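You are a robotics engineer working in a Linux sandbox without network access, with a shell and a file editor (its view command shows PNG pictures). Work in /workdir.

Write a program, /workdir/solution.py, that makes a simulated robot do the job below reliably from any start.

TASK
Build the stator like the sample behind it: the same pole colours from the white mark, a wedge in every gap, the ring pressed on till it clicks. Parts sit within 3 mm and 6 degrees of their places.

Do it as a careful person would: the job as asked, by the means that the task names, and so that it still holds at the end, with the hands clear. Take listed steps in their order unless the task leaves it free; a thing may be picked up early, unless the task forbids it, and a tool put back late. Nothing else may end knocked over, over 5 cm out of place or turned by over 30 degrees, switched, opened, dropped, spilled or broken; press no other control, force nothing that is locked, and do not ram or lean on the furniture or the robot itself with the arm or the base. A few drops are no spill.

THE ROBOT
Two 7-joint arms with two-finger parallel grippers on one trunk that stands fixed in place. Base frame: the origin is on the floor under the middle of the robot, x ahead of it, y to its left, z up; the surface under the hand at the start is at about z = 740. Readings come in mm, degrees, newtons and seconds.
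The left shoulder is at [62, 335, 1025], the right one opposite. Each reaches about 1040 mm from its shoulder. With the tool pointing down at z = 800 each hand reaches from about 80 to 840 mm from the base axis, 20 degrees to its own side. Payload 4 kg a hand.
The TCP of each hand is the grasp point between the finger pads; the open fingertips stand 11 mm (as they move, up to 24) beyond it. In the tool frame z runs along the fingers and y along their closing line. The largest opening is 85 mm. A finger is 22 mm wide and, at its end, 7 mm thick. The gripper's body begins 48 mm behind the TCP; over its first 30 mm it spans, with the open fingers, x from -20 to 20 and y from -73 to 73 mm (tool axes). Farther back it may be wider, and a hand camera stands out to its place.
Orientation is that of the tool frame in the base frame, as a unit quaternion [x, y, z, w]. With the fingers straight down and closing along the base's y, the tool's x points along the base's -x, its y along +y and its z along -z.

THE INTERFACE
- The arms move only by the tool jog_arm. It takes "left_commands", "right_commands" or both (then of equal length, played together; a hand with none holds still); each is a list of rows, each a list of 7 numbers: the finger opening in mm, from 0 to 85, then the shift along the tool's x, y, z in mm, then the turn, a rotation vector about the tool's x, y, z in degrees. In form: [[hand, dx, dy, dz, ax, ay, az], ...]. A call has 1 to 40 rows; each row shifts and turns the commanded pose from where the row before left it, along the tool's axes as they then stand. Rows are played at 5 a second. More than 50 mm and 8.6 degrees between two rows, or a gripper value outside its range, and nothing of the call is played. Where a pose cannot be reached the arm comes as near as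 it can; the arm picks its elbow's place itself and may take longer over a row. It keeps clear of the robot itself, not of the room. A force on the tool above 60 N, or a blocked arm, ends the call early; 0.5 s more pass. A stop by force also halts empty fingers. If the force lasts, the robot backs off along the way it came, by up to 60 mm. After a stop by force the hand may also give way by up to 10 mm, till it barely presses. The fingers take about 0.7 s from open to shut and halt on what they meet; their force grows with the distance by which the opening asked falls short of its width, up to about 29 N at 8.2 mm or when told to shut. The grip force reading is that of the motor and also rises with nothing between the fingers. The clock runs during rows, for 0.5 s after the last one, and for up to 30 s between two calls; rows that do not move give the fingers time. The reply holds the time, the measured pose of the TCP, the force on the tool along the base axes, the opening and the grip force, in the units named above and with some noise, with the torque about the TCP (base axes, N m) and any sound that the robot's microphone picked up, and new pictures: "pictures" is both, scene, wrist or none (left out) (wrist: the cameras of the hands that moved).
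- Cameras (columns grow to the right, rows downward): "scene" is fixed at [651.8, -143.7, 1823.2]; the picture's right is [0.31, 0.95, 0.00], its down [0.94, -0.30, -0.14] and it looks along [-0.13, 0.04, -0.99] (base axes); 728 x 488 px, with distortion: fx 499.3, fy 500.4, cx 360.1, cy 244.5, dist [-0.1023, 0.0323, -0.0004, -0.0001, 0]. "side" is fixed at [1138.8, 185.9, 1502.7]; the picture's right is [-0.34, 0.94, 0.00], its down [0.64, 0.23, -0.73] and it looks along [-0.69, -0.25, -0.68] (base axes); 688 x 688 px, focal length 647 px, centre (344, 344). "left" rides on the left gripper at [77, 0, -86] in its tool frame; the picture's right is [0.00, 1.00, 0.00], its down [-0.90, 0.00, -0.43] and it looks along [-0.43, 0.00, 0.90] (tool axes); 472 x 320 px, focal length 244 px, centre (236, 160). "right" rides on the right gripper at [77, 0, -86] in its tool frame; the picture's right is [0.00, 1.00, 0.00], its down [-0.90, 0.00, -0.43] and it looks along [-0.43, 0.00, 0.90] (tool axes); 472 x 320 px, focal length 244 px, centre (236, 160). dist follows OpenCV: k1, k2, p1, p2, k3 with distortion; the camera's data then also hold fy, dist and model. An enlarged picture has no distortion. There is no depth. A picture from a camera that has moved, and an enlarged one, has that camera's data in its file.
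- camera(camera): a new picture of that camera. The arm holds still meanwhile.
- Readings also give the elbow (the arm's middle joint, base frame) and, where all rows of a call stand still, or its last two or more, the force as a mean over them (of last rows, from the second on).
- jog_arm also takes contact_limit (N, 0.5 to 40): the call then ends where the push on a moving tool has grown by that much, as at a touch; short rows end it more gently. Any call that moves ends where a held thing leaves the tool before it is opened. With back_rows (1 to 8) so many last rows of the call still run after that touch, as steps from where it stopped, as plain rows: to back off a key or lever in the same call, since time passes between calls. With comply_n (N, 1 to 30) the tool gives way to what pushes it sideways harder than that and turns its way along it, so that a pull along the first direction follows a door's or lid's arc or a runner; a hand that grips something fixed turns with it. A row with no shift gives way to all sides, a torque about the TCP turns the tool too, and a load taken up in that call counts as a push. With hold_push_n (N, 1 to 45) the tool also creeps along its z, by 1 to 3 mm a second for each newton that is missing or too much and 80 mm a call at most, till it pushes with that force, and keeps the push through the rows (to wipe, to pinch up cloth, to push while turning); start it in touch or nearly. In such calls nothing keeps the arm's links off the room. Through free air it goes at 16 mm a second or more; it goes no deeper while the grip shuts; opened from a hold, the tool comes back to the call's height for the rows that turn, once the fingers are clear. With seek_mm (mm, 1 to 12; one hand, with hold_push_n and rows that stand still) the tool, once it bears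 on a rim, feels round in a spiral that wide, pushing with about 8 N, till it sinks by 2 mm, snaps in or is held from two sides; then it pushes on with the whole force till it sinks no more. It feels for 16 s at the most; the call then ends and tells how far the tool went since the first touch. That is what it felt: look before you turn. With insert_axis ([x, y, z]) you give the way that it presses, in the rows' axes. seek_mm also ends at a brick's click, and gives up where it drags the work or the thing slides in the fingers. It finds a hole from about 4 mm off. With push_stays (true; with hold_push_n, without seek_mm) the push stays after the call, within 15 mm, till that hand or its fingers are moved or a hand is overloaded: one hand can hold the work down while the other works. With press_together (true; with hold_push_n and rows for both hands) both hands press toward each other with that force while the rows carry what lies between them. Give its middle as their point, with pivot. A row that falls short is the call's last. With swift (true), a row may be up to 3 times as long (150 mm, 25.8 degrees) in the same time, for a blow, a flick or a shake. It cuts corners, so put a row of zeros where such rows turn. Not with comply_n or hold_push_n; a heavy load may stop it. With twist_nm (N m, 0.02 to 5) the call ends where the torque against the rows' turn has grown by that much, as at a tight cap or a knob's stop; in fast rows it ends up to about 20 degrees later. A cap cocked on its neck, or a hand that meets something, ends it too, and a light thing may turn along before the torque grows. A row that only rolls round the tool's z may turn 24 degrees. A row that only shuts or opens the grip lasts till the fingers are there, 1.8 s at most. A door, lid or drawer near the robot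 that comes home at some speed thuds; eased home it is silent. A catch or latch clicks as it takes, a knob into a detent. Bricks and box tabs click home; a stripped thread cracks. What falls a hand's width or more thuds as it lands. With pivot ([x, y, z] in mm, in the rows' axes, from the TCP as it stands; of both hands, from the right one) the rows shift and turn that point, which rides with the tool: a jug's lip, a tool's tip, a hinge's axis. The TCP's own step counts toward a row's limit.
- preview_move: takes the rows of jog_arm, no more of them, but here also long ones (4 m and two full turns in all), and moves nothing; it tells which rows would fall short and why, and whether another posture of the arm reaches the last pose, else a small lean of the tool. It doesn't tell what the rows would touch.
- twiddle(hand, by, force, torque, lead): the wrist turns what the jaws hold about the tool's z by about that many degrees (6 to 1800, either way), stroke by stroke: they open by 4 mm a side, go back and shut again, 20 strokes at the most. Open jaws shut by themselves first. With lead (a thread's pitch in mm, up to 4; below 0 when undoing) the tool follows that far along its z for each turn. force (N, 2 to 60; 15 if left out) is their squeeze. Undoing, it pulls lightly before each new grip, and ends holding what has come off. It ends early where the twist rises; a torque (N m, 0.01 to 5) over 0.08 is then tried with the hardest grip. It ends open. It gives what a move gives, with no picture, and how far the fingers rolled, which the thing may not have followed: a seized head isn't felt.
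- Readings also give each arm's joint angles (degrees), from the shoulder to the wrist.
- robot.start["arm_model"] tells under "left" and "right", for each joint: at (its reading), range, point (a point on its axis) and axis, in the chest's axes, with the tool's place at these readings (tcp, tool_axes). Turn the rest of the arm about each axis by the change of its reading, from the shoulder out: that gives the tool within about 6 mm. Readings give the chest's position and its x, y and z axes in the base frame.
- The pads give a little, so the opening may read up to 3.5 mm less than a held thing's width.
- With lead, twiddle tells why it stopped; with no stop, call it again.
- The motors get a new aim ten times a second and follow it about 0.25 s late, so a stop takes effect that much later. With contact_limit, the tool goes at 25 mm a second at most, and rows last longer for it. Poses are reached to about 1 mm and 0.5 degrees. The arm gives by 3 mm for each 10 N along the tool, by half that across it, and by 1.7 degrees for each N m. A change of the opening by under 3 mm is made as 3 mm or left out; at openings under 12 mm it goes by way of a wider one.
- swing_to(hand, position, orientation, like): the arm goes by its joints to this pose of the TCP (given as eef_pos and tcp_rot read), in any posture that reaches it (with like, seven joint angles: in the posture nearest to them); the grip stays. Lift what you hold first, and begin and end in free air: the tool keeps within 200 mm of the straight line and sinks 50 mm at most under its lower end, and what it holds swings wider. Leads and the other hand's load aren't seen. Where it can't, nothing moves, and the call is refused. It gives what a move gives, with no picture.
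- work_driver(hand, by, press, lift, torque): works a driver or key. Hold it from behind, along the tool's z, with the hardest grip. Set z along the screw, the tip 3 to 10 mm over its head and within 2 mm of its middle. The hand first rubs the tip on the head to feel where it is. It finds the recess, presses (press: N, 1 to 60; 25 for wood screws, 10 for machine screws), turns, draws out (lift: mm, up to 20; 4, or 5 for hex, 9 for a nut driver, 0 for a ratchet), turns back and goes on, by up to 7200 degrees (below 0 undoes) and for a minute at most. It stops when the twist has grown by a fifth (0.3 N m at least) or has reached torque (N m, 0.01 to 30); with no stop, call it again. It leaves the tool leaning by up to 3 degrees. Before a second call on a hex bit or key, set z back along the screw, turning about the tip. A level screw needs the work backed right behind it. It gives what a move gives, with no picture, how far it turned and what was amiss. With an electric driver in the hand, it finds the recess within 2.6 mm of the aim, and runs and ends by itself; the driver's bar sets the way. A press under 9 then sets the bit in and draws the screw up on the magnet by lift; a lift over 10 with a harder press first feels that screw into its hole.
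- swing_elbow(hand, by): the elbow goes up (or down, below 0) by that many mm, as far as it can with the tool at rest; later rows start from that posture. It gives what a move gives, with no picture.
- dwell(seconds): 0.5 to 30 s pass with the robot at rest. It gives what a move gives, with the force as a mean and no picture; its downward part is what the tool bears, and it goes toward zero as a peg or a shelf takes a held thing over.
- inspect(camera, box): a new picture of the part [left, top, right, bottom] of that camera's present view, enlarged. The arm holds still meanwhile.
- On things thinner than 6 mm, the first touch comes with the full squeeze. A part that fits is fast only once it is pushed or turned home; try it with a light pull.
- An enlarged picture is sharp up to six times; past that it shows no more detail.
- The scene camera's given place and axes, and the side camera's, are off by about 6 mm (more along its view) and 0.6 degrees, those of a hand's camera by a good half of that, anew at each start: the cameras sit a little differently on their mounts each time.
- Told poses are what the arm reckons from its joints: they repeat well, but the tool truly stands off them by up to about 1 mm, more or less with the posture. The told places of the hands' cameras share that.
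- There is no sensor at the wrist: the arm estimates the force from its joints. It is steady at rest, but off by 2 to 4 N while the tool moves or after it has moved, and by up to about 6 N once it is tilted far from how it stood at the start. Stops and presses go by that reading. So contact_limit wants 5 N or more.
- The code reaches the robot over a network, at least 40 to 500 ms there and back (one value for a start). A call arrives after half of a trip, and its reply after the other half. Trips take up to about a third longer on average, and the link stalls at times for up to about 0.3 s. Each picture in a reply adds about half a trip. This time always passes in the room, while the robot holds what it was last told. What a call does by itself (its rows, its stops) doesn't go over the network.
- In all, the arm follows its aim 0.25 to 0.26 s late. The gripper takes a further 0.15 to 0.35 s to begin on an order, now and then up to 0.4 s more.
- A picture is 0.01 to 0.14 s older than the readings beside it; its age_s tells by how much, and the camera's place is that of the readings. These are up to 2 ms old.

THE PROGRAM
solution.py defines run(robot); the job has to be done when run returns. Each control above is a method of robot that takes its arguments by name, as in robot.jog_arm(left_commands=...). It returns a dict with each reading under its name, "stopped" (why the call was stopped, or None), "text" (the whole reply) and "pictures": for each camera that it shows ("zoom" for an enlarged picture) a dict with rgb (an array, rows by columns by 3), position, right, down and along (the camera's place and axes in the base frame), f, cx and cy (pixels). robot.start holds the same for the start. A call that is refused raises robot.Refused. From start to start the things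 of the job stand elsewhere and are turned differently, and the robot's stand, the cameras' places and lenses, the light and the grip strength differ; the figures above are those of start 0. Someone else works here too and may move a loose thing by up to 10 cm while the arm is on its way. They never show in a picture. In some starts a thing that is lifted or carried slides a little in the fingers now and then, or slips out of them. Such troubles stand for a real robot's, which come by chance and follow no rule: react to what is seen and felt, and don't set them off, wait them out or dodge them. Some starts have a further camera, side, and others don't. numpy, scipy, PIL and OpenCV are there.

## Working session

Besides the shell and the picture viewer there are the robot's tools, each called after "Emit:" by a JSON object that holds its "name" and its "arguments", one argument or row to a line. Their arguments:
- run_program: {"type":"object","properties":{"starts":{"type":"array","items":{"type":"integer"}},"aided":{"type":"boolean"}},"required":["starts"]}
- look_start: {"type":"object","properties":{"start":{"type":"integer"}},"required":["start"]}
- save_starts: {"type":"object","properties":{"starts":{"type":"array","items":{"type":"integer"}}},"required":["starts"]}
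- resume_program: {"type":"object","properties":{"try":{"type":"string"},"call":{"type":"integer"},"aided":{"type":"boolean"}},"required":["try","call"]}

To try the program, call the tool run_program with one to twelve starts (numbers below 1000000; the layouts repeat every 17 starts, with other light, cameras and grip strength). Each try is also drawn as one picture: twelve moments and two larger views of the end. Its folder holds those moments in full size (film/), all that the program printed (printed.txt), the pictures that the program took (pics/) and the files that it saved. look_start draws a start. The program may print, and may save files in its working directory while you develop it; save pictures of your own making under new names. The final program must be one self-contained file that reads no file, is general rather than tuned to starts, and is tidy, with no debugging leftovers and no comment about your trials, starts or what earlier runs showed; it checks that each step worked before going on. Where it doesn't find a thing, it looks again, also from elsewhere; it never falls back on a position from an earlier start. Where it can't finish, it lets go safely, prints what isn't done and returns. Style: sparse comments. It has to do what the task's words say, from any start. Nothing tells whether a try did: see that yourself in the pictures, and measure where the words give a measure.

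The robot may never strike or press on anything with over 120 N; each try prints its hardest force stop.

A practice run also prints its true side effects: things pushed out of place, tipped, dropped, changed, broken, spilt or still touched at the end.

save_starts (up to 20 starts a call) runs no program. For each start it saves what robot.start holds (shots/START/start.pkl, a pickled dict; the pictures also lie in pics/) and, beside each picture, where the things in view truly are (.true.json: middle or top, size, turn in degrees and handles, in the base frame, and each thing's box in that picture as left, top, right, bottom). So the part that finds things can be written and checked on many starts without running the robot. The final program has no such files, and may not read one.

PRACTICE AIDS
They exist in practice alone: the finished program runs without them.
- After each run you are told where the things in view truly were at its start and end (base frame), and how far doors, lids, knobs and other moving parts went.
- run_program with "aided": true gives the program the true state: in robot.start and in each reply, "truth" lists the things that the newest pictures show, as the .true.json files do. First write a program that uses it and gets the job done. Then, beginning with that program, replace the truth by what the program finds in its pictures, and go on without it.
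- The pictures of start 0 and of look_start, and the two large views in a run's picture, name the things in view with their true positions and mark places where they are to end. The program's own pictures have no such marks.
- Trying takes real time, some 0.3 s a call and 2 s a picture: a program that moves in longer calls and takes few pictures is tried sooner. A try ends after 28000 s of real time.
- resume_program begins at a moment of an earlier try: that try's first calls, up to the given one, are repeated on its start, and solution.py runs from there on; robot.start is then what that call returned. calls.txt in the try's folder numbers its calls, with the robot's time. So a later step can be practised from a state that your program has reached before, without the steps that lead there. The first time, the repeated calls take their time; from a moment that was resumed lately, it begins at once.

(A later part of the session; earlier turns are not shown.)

Emit:
{"name": "run_program", "arguments": {
  "starts": [1044,1045,1046,1047,1048,1049,1050,1051,1052,1053,1054,1055],
  "aided": false
}}

```text
start 1044: the program ran to its end; ended at 522 s after 255 calls; force stops 0; side effects: none; picture: runs/038_start1044/film.png
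truly, at the start (base frame, mm): red pole middle [690.0, 261.0, 773.0], turned -84.0 degrees; coil wedge middle [482.0, -185.0, 766.0], turned -119.0 degrees; yellow pole middle [562.0, 126.0, 773.0], turned 29.0 degrees; coil wedge middle [535.0, -228.0, 766.0], turned -61.0 degrees; blue pole middle [556.0, 376.0, 773.0], turned -167.0 degrees; coil wedge middle [612.0, -413.0, 766.0], turned -93.0 degrees; red pole middle [650.0, 369.0, 773.0], turned 59.0 degrees; coil wedge middle [578.0, -136.0, 766.0], turned -7.0 degrees; yellow pole middle [697.0, 157.0, 773.0], turned -94.0 degrees; coil wedge middle [603.0, -272.0, 766.0], turned 73.0 degrees; blue pole middle [519.0, 256.0, 773.0], turned 174.0 degrees; coil wedge middle [526.0, -348.0, 766.0], turned -22.0 degrees; locking ring middle [748.0, -246.0, 756.0], turned -105.0 degrees
truly, at the end (base frame, mm): red pole middle [608.0, -20.0, 787.0], turned 180.0 degrees; coil wedge middle [609.0, -47.0, 780.0], turned -150.0 degrees; yellow pole middle [631.0, -61.0, 787.0], turned -120.0 degrees; coil wedge middle [702.0, -47.0, 780.0], turned -29.0 degrees; blue pole middle [631.0, 21.0, 787.0], turned 120.0 degrees; coil wedge middle [655.0, 34.0, 780.0], turned 89.0 degrees; red pole middle [703.0, -20.0, 787.0], turned 0.0 degrees; coil wedge middle [608.0, 7.0, 780.0], turned 150.0 degrees; yellow pole middle [678.0, 21.0, 787.0], turned 59.0 degrees; coil wedge middle [701.0, 7.0, 780.0], turned 30.0 degrees; blue pole middle [679.0, -62.0, 787.0], turned -59.0 degrees; coil wedge middle [655.0, -74.0, 780.0], turned -89.0 degrees; locking ring middle [655.0, -20.0, 817.0], turned -89.0 degrees
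Done: poles and wedges are seated and the ring has clicked.

start 1045: the program ran to its end; ended at 595 s after 261 calls; force stops 0; side effects: none; picture: runs/038_start1045/film.png
truly, at the start (base frame, mm): red pole middle [674.0, 134.0, 773.0], turned 130.0 degrees; coil wedge middle [477.0, -192.0, 766.0], turned -77.0 degrees; yellow pole middle [392.0, 27.0, 773.0], turned -4.0 degrees; coil wedge middle [397.0, -249.0, 766.0], turned -71.0 degrees; blue pole middle [494.0, 285.0, 773.0], turned 92.0 degrees; coil wedge middle [437.0, -413.0, 766.0], turned 173.0 degrees; red pole middle [716.0, 280.0, 773.0], turned 98.0 degrees; coil wedge middle [561.0, -184.0, 766.0], turned -12.0 degrees; yellow pole middle [570.0, 56.0, 773.0], turned -73.0 degrees; coil wedge middle [529.0, -245.0, 766.0], turned 62.0 degrees; blue pole middle [480.0, 165.0, 773.0], turned -168.0 degrees; coil wedge middle [523.0, -327.0, 766.0], turned -101.0 degrees; locking ring middle [681.0, -339.0, 756.0], turned -61.0 degrees
truly, at the end (base frame, mm): red pole middle [603.0, -70.0, 787.0], turned 0.0 degrees; coil wedge middle [601.0, -97.0, 780.0], turned -30.0 degrees; yellow pole middle [531.0, -111.0, 787.0], turned -120.0 degrees; coil wedge middle [508.0, -96.0, 780.0], turned -152.0 degrees; blue pole middle [579.0, -111.0, 787.0], turned -59.0 degrees; coil wedge middle [555.0, -124.0, 780.0], turned -89.0 degrees; red pole middle [507.0, -70.0, 787.0], turned 180.0 degrees; coil wedge middle [509.0, -43.0, 780.0], turned 150.0 degrees; yellow pole middle [579.0, -29.0, 787.0], turned 61.0 degrees; coil wedge middle [555.0, -17.0, 780.0], turned 90.0 degrees; blue pole middle [531.0, -29.0, 787.0], turned 120.0 degrees; coil wedge middle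 [602.0, -43.0, 780.0], turned 30.0 degrees; locking ring middle [555.0, -70.0, 817.0], turned 91.0 degrees
Done: poles and wedges are seated and the ring has clicked.

start 1046: the program ran to its end; ended at 596 s after 267 calls; force stops 0; side effects: none; picture: runs/038_start1046/film.png
truly, at the start (base frame, mm): red pole middle [711.0, 107.0, 773.0], turned -120.0 degrees; coil wedge middle [451.0, -185.0, 766.0], turned -152.0 degrees; yellow pole middle [630.0, 182.0, 773.0], turned 4.0 degrees; coil wedge middle [590.0, -283.0, 766.0], turned -36.0 degrees; blue pole middle [444.0, 307.0, 773.0], turned 166.0 degrees; coil wedge middle [473.0, -370.0, 766.0], turned 164.0 degrees; red pole middle [595.0, 331.0, 773.0], turned 44.0 degrees; coil wedge middle [505.0, -258.0, 766.0], turned -38.0 degrees; yellow pole middle [644.0, 119.0, 773.0], turned -92.0 degrees; coil wedge middle [604.0, -373.0, 766.0], turned 89.0 degrees; blue pole middle [447.0, 89.0, 773.0], turned -168.0 degrees; coil wedge middle [615.0, -426.0, 766.0], turned 41.0 degrees; locking ring middle [750.0, -281.0, 756.0], turned -56.0 degrees
truly, at the end (base frame, mm): red pole middle [557.0, -70.0, 787.0], turned 180.0 degrees; coil wedge middle [605.0, -124.0, 780.0], turned -89.0 degrees; yellow pole middle [581.0, -111.0, 787.0], turned -120.0 degrees; coil wedge middle [652.0, -43.0, 780.0], turned 31.0 degrees; blue pole middle [581.0, -28.0, 787.0], turned 120.0 degrees; coil wedge middle [558.0, -97.0, 780.0], turned -152.0 degrees; red pole middle [653.0, -71.0, 787.0], turned 1.0 degrees; coil wedge middle [652.0, -97.0, 780.0], turned -29.0 degrees; yellow pole middle [629.0, -29.0, 787.0], turned 61.0 degrees; coil wedge middle [605.0, -17.0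, 780.0], turned 90.0 degrees; blue pole middle [628.0, -111.0, 787.0], turned -59.0 degrees; coil wedge middle [558.0, -43.0, 780.0], turned 150.0 degrees; locking ring middle [605.0, -70.0, 817.0], turned 90.0 degrees
Done: poles and wedges are seated and the ring has clicked.

start 1047: the program ran to its end; ended at 571 s after 273 calls; force stops 0; side effects: none; picture: runs/038_start1047/film.png
truly, at the start (base frame, mm): red pole middle [781.0, 257.0, 773.0], turned -24.0 degrees; coil wedge middle [538.0, -201.0, 766.0], turned -114.0 degrees; yellow pole middle [509.0, 158.0, 773.0], turned 37.0 degrees; coil wedge middle [491.0, -251.0, 766.0], turned 86.0 degrees; blue pole middle [515.0, 269.0, 773.0], turned -15.0 degrees; coil wedge middle [603.0, -401.0, 766.0], turned -153.0 degrees; red pole middle [647.0, 323.0, 773.0], turned 59.0 degrees; coil wedge middle [575.0, -130.0, 766.0], turned -18.0 degrees; yellow pole middle [666.0, 173.0, 773.0], turned 162.0 degrees; coil wedge middle [586.0, -267.0, 766.0], turned -68.0 degrees; blue pole middle [649.0, 248.0, 773.0], turned -176.0 degrees; coil wedge middle [540.0, -341.0, 766.0], turned 97.0 degrees; locking ring middle [753.0, -208.0, 756.0], turned -59.0 degrees
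truly, at the end (base frame, mm): red pole middle [607.0, -20.0, 787.0], turned -180.0 degrees; coil wedge middle [701.0, -47.0, 780.0], turned -29.0 degrees; yellow pole middle [631.0, -61.0, 787.0], turned -120.0 degrees; coil wedge middle [609.0, -47.0, 780.0], turned -150.0 degrees; blue pole middle [679.0, -61.0, 787.0], turned -59.0 degrees; coil wedge middle [655.0, 33.0, 780.0], turned 90.0 degrees; red pole middle [703.0, -20.0, 787.0], turned 0.0 degrees; coil wedge middle [608.0, 7.0, 780.0], turned 150.0 degrees; yellow pole middle [679.0, 21.0, 787.0], turned 60.0 degrees; coil wedge middle [702.0, 7.0, 780.0], turned 30.0 degrees; blue pole middle [631.0, 21.0, 787.0], turned 120.0 degrees; coil wedge middle [655.0, -74.0, 780.0], turned -89.0 degrees; locking ring middle [655.0, -20.0, 817.0], turned 90.0 degrees
Done: poles and wedges are seated and the ring has clicked.

start 1048: the program ran to its end; ended at 639 s after 319 calls; force stops 0; side effects: none; picture: runs/038_start1048/film.png
truly, at the start (base frame, mm): red pole middle [689.0, 185.0, 773.0], turned -82.0 degrees; coil wedge middle [493.0, -130.0, 766.0], turned -83.0 degrees; yellow pole middle [546.0, 128.0, 773.0], turned 31.0 degrees; coil wedge middle [539.0, -339.0, 766.0], turned -25.0 degrees; blue pole middle [520.0, 227.0, 773.0], turned 173.0 degrees; coil wedge middle [516.0, -398.0, 766.0], turned -151.0 degrees; red pole middle [714.0, 247.0, 773.0], turned -18.0 degrees; coil wedge middle [508.0, -248.0, 766.0], turned -10.0 degrees; yellow pole middle [744.0, 51.0, 773.0], turned -115.0 degrees; coil wedge middle [563.0, -215.0, 766.0], turned 100.0 degrees; blue pole middle [624.0, 210.0, 773.0], turned 42.0 degrees; coil wedge middle [716.0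, -425.0, 766.0], turned -97.0 degrees; locking ring middle [715.0, -289.0, 756.0], turned -83.0 degrees
truly, at the end (base frame, mm): red pole middle [607.0, -70.0, 787.0], turned 180.0 degrees; coil wedge middle [701.0, -43.0, 780.0], turned 30.0 degrees; yellow pole middle [631.0, -111.0, 787.0], turned -120.0 degrees; coil wedge middle [701.0, -96.0, 780.0], turned -29.0 degrees; blue pole middle [679.0, -111.0, 787.0], turned -60.0 degrees; coil wedge middle [655.0, -123.0, 780.0], turned -90.0 degrees; red pole middle [703.0, -70.0, 787.0], turned 0.0 degrees; coil wedge middle [609.0, -96.0, 780.0], turned -150.0 degrees; yellow pole middle [679.0, -29.0, 787.0], turned 59.0 degrees; coil wedge middle [655.0, -16.0, 780.0], turned 90.0 degrees; blue pole middle [631.0, -29.0, 787.0], turned 120.0 degrees; coil wedge middle [609.0, -43.0, 780.0], turned 150.0 degrees; locking ring middle [655.0, -70.0, 817.0], turned 90.0 degrees
Trying again: the wedge slipped out of the fingers
Trying again: no wedge is to be seen at 654, -69
Done: poles and wedges are seated and the ring has clicked.

start 1049: the program ran to its end; ended at 659 s after 268 calls; force stops 0; side effects: none; picture: runs/038_start1049/film.png
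truly, at the start (base frame, mm): red pole middle [671.0, 278.0, 773.0], turned -69.0 degrees; coil wedge middle [537.0, -159.0, 766.0], turned -62.0 degrees; yellow pole middle [400.0, 177.0, 773.0], turned 7.0 degrees; coil wedge middle [431.0, -267.0, 766.0], turned -22.0 degrees; blue pole middle [410.0, 270.0, 773.0], turned -146.0 degrees; coil wedge middle [551.0, -300.0, 766.0], turned 108.0 degrees; red pole middle [517.0, 203.0, 773.0], turned -12.0 degrees; coil wedge middle [473.0, -166.0, 766.0], turned -29.0 degrees; yellow pole middle [624.0, 187.0, 773.0], turned -81.0 degrees; coil wedge middle [410.0, -194.0, 766.0], turned 76.0 degrees; blue pole middle [601.0, 272.0, 773.0], turned 37.0 degrees; coil wedge middle [496.0, -318.0, 766.0], turned -128.0 degrees; locking ring middle [699.0, -206.0, 756.0], turned -69.0 degrees
truly, at the end (base frame, mm): red pole middle [507.0, -20.0, 787.0], turned -180.0 degrees; coil wedge middle [509.0, 6.0, 780.0], turned 150.0 degrees; yellow pole middle [531.0, -61.0, 787.0], turned -119.0 degrees; coil wedge middle [508.0, -47.0, 780.0], turned -149.0 degrees; blue pole middle [579.0, -61.0, 787.0], turned -59.0 degrees; coil wedge middle [555.0, 34.0, 780.0], turned 90.0 degrees; red pole middle [603.0, -20.0, 787.0], turned 1.0 degrees; coil wedge middle [602.0, 7.0, 780.0], turned 29.0 degrees; yellow pole middle [579.0, 21.0, 787.0], turned 60.0 degrees; coil wedge middle [555.0, -74.0, 780.0], turned -91.0 degrees; blue pole middle [531.0, 21.0, 787.0], turned 120.0 degrees; coil wedge middle [601.0, -47.0, 780.0], turned -30.0 degrees; locking ring middle [555.0, -20.0, 817.0], turned 90.0 degrees
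Trying again: no yellow pole is to be seen at 613, 186
Done: poles and wedges are seated and the ring has clicked.

start 1050: the program ran to its end; ended at 560 s after 262 calls; force stops 0; side effects: none; picture: runs/038_start1050/film.png
truly, at the start (base frame, mm): red pole middle [740.0, 278.0, 773.0], turned -76.0 degrees; coil wedge middle [542.0, -183.0, 766.0], turned -55.0 degrees; yellow pole middle [611.0, 193.0, 773.0], turned -4.0 degrees; coil wedge middle [490.0, -216.0, 766.0], turned -46.0 degrees; blue pole middle [622.0, 327.0, 773.0], turned -68.0 degrees; coil wedge middle [507.0, -313.0, 766.0], turned -52.0 degrees; red pole middle [806.0, 301.0, 773.0], turned 115.0 degrees; coil wedge middle [641.0, -212.0, 766.0], turned 0.0 degrees; yellow pole middle [699.0, 154.0, 773.0], turned 113.0 degrees; coil wedge middle [669.0, -314.0, 766.0], turned 120.0 degrees; blue pole middle [537.0, 126.0, 773.0], turned -172.0 degrees; coil wedge middle [545.0, -256.0, 766.0], turned -153.0 degrees; locking ring middle [798.0, -234.0, 756.0], turned -78.0 degrees
truly, at the end (base frame, mm): red pole middle [607.0, -20.0, 787.0], turned -179.0 degrees; coil wedge middle [702.0, 6.0, 780.0], turned 30.0 degrees; yellow pole middle [631.0, -61.0, 787.0], turned -119.0 degrees; coil wedge middle [655.0, -73.0, 780.0], turned -90.0 degrees; blue pole middle [631.0, 21.0, 787.0], turned 120.0 degrees; coil wedge middle [608.0, -47.0, 780.0], turned -149.0 degrees; red pole middle [702.0, -20.0, 787.0], turned 1.0 degrees; coil wedge middle [655.0, 33.0, 780.0], turned 90.0 degrees; yellow pole middle [679.0, 21.0, 787.0], turned 60.0 degrees; coil wedge middle [608.0, 7.0, 780.0], turned 150.0 degrees; blue pole middle [679.0, -61.0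, 787.0], turned -60.0 degrees; coil wedge middle [701.0, -47.0, 780.0], turned -29.0 degrees; locking ring middle [655.0, -20.0, 817.0], turned -89.0 degrees
Done: poles and wedges are seated and the ring has clicked.

start 1051: the program ran to its end; ended at 694 s after 280 calls; force stops 0; side effects: none; picture: runs/038_start1051/film.png
truly, at the start (base frame, mm): red pole middle [712.0, 163.0, 773.0], turned -51.0 degrees; coil wedge middle [515.0, -314.0, 766.0], turned -58.0 degrees; yellow pole middle [499.0, -15.0, 773.0], turned 24.0 degrees; coil wedge middle [508.0, -393.0, 766.0], turned -20.0 degrees; blue pole middle [500.0, 153.0, 773.0], turned -162.0 degrees; coil wedge middle [597.0, -500.0, 766.0], turned 167.0 degrees; red pole middle [666.0, 228.0, 773.0], turned 102.0 degrees; coil wedge middle [649.0, -322.0, 766.0], turned -106.0 degrees; yellow pole middle [602.0, 75.0, 773.0], turned -55.0 degrees; coil wedge middle [565.0, -351.0, 766.0], turned 116.0 degrees; blue pole middle [530.0, 63.0, 773.0], turned -174.0 degrees; coil wedge middle [673.0, -407.0, 766.0], turned 76.0 degrees; locking ring middle [849.0, -299.0, 756.0], turned -44.0 degrees; sample stator middle [847.0, 19.0, 815.0], turned -92.0 degrees
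truly, at the end (base frame, mm): red pole middle [608.0, -120.0, 787.0], turned -180.0 degrees; coil wedge middle [656.0, -174.0, 780.0], turned -90.0 degrees; yellow pole middle [631.0, -161.0, 787.0], turned -118.0 degrees; coil wedge middle [608.0, -147.0, 780.0], turned -150.0 degrees; blue pole middle [631.0, -79.0, 787.0], turned 120.0 degrees; coil wedge middle [702.0, -93.0, 780.0], turned 30.0 degrees; red pole middle [703.0, -120.0, 787.0], turned 0.0 degrees; coil wedge middle [655.0, -66.0, 780.0], turned 90.0 degrees; yellow pole middle [679.0, -79.0, 787.0], turned 60.0 degrees; coil wedge middle [702.0, -147.0, 780.0], turned -30.0 degrees; blue pole middle [679.0, -161.0, 787.0], turned -60.0 degrees; coil wedge middle [608.0, -93.0, 780.0], turned 150.0 degrees; locking ring middle [655.0, -120.0, 817.0], turned 90.0 degrees
Trying again: the ring slipped out of the fingers
Trying again: no ring is to be seen at 656, -120
Done: poles and wedges are seated and the ring has clicked.

start 1052: the program ran to its end; ended at 639 s after 316 calls; force stops 0; side effects: none; picture: runs/038_start1052/film.png
truly, at the start (base frame, mm): red pole middle [710.0, 181.0, 773.0], turned -101.0 degrees; coil wedge middle [529.0, -260.0, 766.0], turned -85.0 degrees; yellow pole middle [605.0, 96.0, 773.0], turned 41.0 degrees; coil wedge middle [485.0, -332.0, 766.0], turned -57.0 degrees; blue pole middle [642.0, 187.0, 773.0], turned 173.0 degrees; coil wedge middle [638.0, -312.0, 766.0], turned -160.0 degrees; red pole middle [633.0, 320.0, 773.0], turned -131.0 degrees; coil wedge middle [583.0, -273.0, 766.0], turned -35.0 degrees; yellow pole middle [742.0, 110.0, 773.0], turned -97.0 degrees; coil wedge middle [555.0, -214.0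, 766.0], turned 167.0 degrees; blue pole middle [526.0, 81.0, 773.0], turned 136.0 degrees; coil wedge middle [678.0, -396.0, 766.0], turned -120.0 degrees; locking ring middle [858.0, -294.0, 756.0], turned -50.0 degrees
truly, at the end (base frame, mm): red pole middle [607.0, -70.0, 787.0], turned 180.0 degrees; coil wedge middle [655.0, -124.0, 780.0], turned -89.0 degrees; yellow pole middle [631.0, -111.0, 787.0], turned -119.0 degrees; coil wedge middle [608.0, -97.0, 780.0], turned -150.0 degrees; blue pole middle [679.0, -112.0, 787.0], turned -60.0 degrees; coil wedge middle [655.0, -16.0, 780.0], turned 90.0 degrees; red pole middle [702.0, -70.0, 787.0], turned 0.0 degrees; coil wedge middle [701.0, -43.0, 780.0], turned 30.0 degrees; yellow pole middle [679.0, -29.0, 787.0], turned 59.0 degrees; coil wedge middle [702.0, -97.0, 780.0], turned -31.0 degrees; blue pole middle [631.0, -29.0, 787.0], turned 120.0 degrees; coil wedge middle [608.0, -44.0, 780.0], turned 150.0 degrees; locking ring middle [655.0, -70.0, 817.0], turned -91.0 degrees
Done: poles and wedges are seated and the ring has clicked.

start 1053: the program ran to its end; ended at 602 s after 278 calls; force stops 0; side effects: none; picture: runs/038_start1053/film.png
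truly, at the start (base frame, mm): red pole middle [692.0, 290.0, 773.0], turned -58.0 degrees; coil wedge middle [443.0, -65.0, 766.0], turned -122.0 degrees; yellow pole middle [493.0, 181.0, 773.0], turned 31.0 degrees; coil wedge middle [417.0, -127.0, 766.0], turned -39.0 degrees; blue pole middle [574.0, 315.0, 773.0], turned -140.0 degrees; coil wedge middle [414.0, -207.0, 766.0], turned 84.0 degrees; red pole middle [718.0, 368.0, 773.0], turned 100.0 degrees; coil wedge middle [582.0, -95.0, 766.0], turned -16.0 degrees; yellow pole middle [611.0, 162.0, 773.0], turned -105.0 degrees; coil wedge middle [547.0, -252.0, 766.0], turned 36.0 degrees; blue pole middle [489.0, 305.0, 773.0], turned -168.0 degrees; coil wedge middle [484.0, -205.0, 766.0], turned -128.0 degrees; locking ring middle [681.0, -238.0, 756.0], turned -166.0 degrees; sample stator middle [790.0, 31.0, 815.0], turned -126.0 degrees
truly, at the end (base frame, mm): red pole middle [603.0, 30.0, 787.0], turned 1.0 degrees; coil wedge middle [601.0, 57.0, 780.0], turned 31.0 degrees; yellow pole middle [531.0, -11.0, 787.0], turned -120.0 degrees; coil wedge middle [555.0, -23.0, 780.0], turned -90.0 degrees; blue pole middle [531.0, 71.0, 787.0], turned 119.0 degrees; coil wedge middle [508.0, 3.0, 780.0], turned -151.0 degrees; red pole middle [508.0, 29.0, 787.0], turned 178.0 degrees; coil wedge middle [508.0, 57.0, 780.0], turned 149.0 degrees; yellow pole middle [579.0, 71.0, 787.0], turned 61.0 degrees; coil wedge middle [555.0, 84.0, 780.0], turned 89.0 degrees; blue pole middle [579.0, -11.0, 787.0], turned -60.0 degrees; coil wedge middle [602.0, 3.0, 780.0], turned -29.0 degrees; locking ring middle [555.0, 30.0, 817.0], turned -90.0 degrees
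Done: poles and wedges are seated and the ring has clicked.

start 1054: the program ran to its end; ended at 624 s after 269 calls; force stops 0; side effects: none; picture: runs/038_start1054/film.png
truly, at the start (base frame, mm): red pole middle [645.0, 89.0, 773.0], turned -60.0 degrees; coil wedge middle [383.0, -382.0, 766.0], turned -93.0 degrees; yellow pole middle [415.0, -97.0, 773.0], turned -172.0 degrees; coil wedge middle [414.0, -307.0, 766.0], turned -86.0 degrees; blue pole middle [412.0, 75.0, 773.0], turned 157.0 degrees; coil wedge middle [396.0, -506.0, 766.0], turned 164.0 degrees; red pole middle [628.0, 213.0, 773.0], turned 143.0 degrees; coil wedge middle [428.0, -370.0, 766.0], turned -9.0 degrees; yellow pole middle [507.0, -13.0, 773.0], turned 60.0 degrees; coil wedge middle [500.0, -286.0, 766.0], turned 76.0 degrees; blue pole middle [514.0, 109.0, 773.0], turned 163.0 degrees; coil wedge middle [496.0, -476.0, 766.0], turned -138.0 degrees; locking ring middle [693.0, -388.0, 756.0], turned -112.0 degrees
truly, at the end (base frame, mm): red pole middle [507.0, -170.0, 787.0], turned 180.0 degrees; coil wedge middle [508.0, -197.0, 780.0], turned -149.0 degrees; yellow pole middle [531.0, -211.0, 787.0], turned -120.0 degrees; coil wedge middle [555.0, -224.0, 780.0], turned -90.0 degrees; blue pole middle [579.0, -211.0, 787.0], turned -60.0 degrees; coil wedge middle [601.0, -144.0, 780.0], turned 30.0 degrees; red pole middle [603.0, -170.0, 787.0], turned 1.0 degrees; coil wedge middle [601.0, -197.0, 780.0], turned -29.0 degrees; yellow pole middle [579.0, -129.0, 787.0], turned 61.0 degrees; coil wedge middle [555.0, -116.0, 780.0], turned 90.0 degrees; blue pole middle [532.0, -129.0, 787.0], turned 120.0 degrees; coil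 wedge middle [509.0, -143.0, 780.0], turned 150.0 degrees; locking ring middle [555.0, -170.0, 817.0], turned 90.0 degrees
Done: poles and wedges are seated and the ring has clicked.

start 1055: the program ran to its end; ended at 1116 s after 435 calls; force stops 0; side effects: none; picture: runs/038_start1055/film.png
truly, at the start (base frame, mm): red pole middle [784.0, 124.0, 773.0], turned -62.0 degrees; coil wedge middle [639.0, -301.0, 766.0], turned 65.0 degrees; yellow pole middle [715.0, -49.0, 773.0], turned 40.0 degrees; coil wedge middle [491.0, -334.0, 766.0], turned -87.0 degrees; blue pole middle [489.0, 201.0, 773.0], turned 156.0 degrees; coil wedge middle [504.0, -433.0, 766.0], turned -141.0 degrees; red pole middle [629.0, 214.0, 773.0], turned 97.0 degrees; coil wedge middle [580.0, -314.0, 766.0], turned 8.0 degrees; yellow pole middle [781.0, -9.0, 773.0], turned -95.0 degrees; coil wedge middle [587.0, -401.0, 766.0], turned 62.0 degrees; blue pole middle [576.0, -23.0, 773.0], turned 161.0 degrees; coil wedge middle [606.0, -500.0, 766.0], turned -89.0 degrees; locking ring middle [741.0, -461.0, 756.0], turned 177.0 degrees
truly, at the end (base frame, mm): red pole middle [607.0, -170.0, 787.0], turned 180.0 degrees; coil wedge middle [609.0, -142.0, 780.0], turned 150.0 degrees; yellow pole middle [631.0, -211.0, 787.0], turned -118.0 degrees; coil wedge middle [608.0, -197.0, 780.0], turned -149.0 degrees; blue pole middle [631.0, -128.0, 787.0], turned 120.0 degrees; coil wedge middle [655.0, -224.0, 780.0], turned -89.0 degrees; red pole middle [703.0, -170.0, 787.0], turned 0.0 degrees; coil wedge middle [701.0, -197.0, 780.0], turned -30.0 degrees; yellow pole middle [679.0, -129.0, 787.0], turned 60.0 degrees; coil wedge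 middle [701.0, -144.0, 780.0], turned 30.0 degrees; blue pole middle [679.0, -211.0, 787.0], turned -60.0 degrees; coil wedge middle [655.0, -116.0, 780.0], turned 92.0 degrees; locking ring middle [655.0, -170.0, 817.0], turned -91.0 degrees
Trying again: the red pole slipped out of the fingers
Trying again: no red pole is to be seen at 654, -169
Trying again: the yellow pole slipped out of the fingers
Trying again: no yellow pole is to be seen at 654, -169
Trying again: the blue pole slipped out of the fingers
Trying again: no blue pole is to be seen at 654, -169
Trying again: the wedge slipped out of the fingers
Trying again: no wedge is to be seen at 654, -169
Done: poles and wedges are seated and the ring has clicked.
```

View /workdir/runs/038_start1055/film.png

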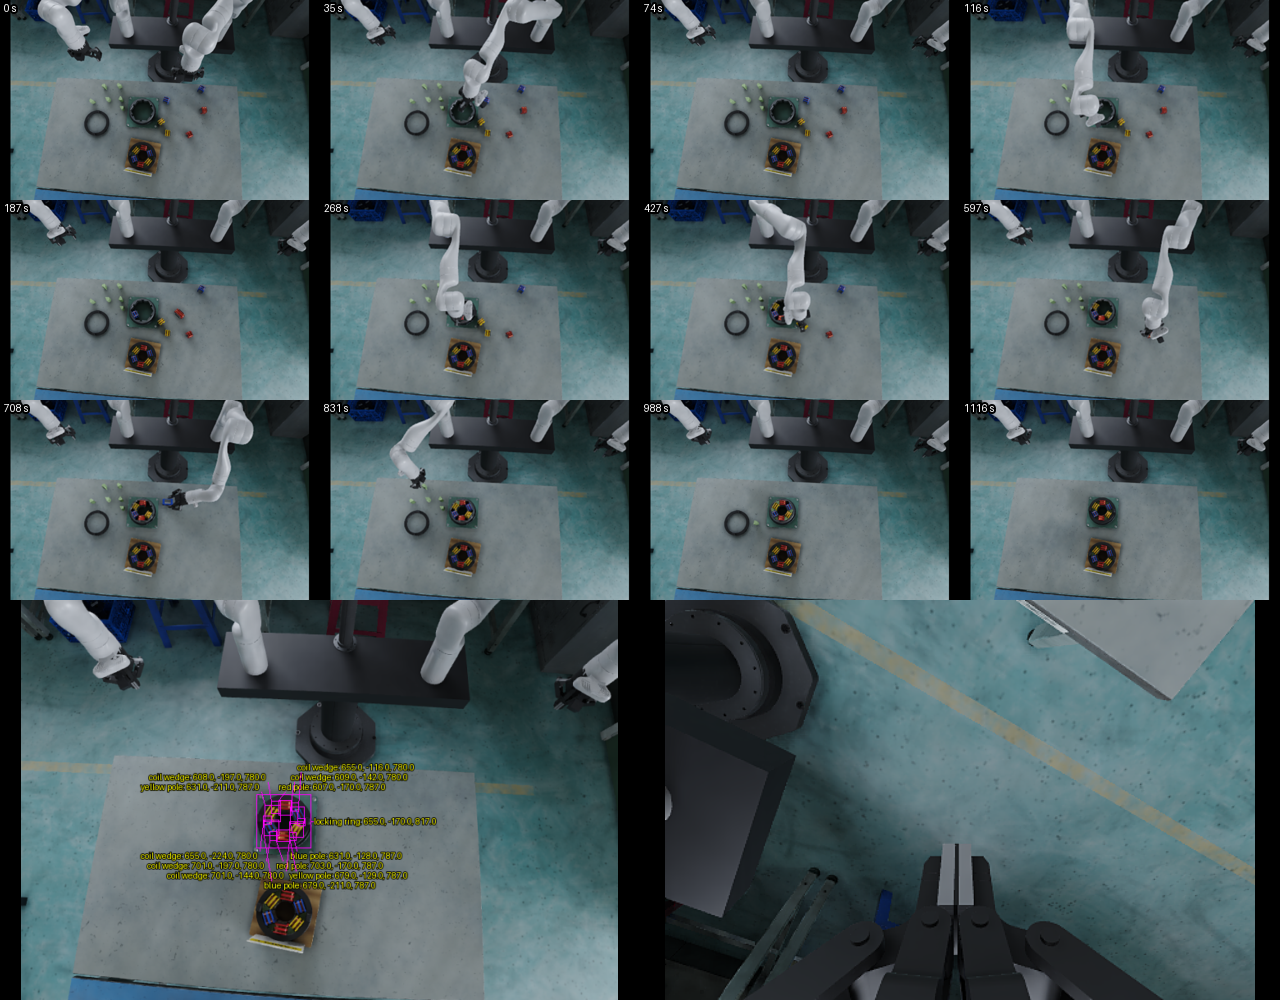

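```bash
cd /workdir; ls runs/038_start1055 runs/038_start1055/film; cd my; python - <<'E'
import cv2,glob,numpy as np
ims=[]
for d in sorted(glob.glob('../runs/038_*')):
    im=cv2.imread(sorted(glob.glob(d+'/film/*.png'))[-1]); h,w=im.shape[:2]
    im=cv2.resize(im[int(h*.25):int(h*.95),int(w*.22):int(w*.78)],(400,312),interpolation=cv2.INTER_CUBIC)
    cv2.putText(im,d[-4:],(5,20),0,.7,(255,255,255),2); ims.append(im)
cv2.imwrite('o.jpg',np.vstack([np.hstack(ims[i:i+4]) for i in (0,4,8)]))
E
```

```text
runs/038_start1055:
calls.txt
film
film.png
pics
printed.txt
solution.py

runs/038_start1055/film:
00_0s.png
01_35s.png
02_74s.png
03_116s.png
04_187s.png
05_268s.png
06_427s.png
07_597s.png
08_708s.png
09_831s.png
10_988s.png
11_1116s.png
```

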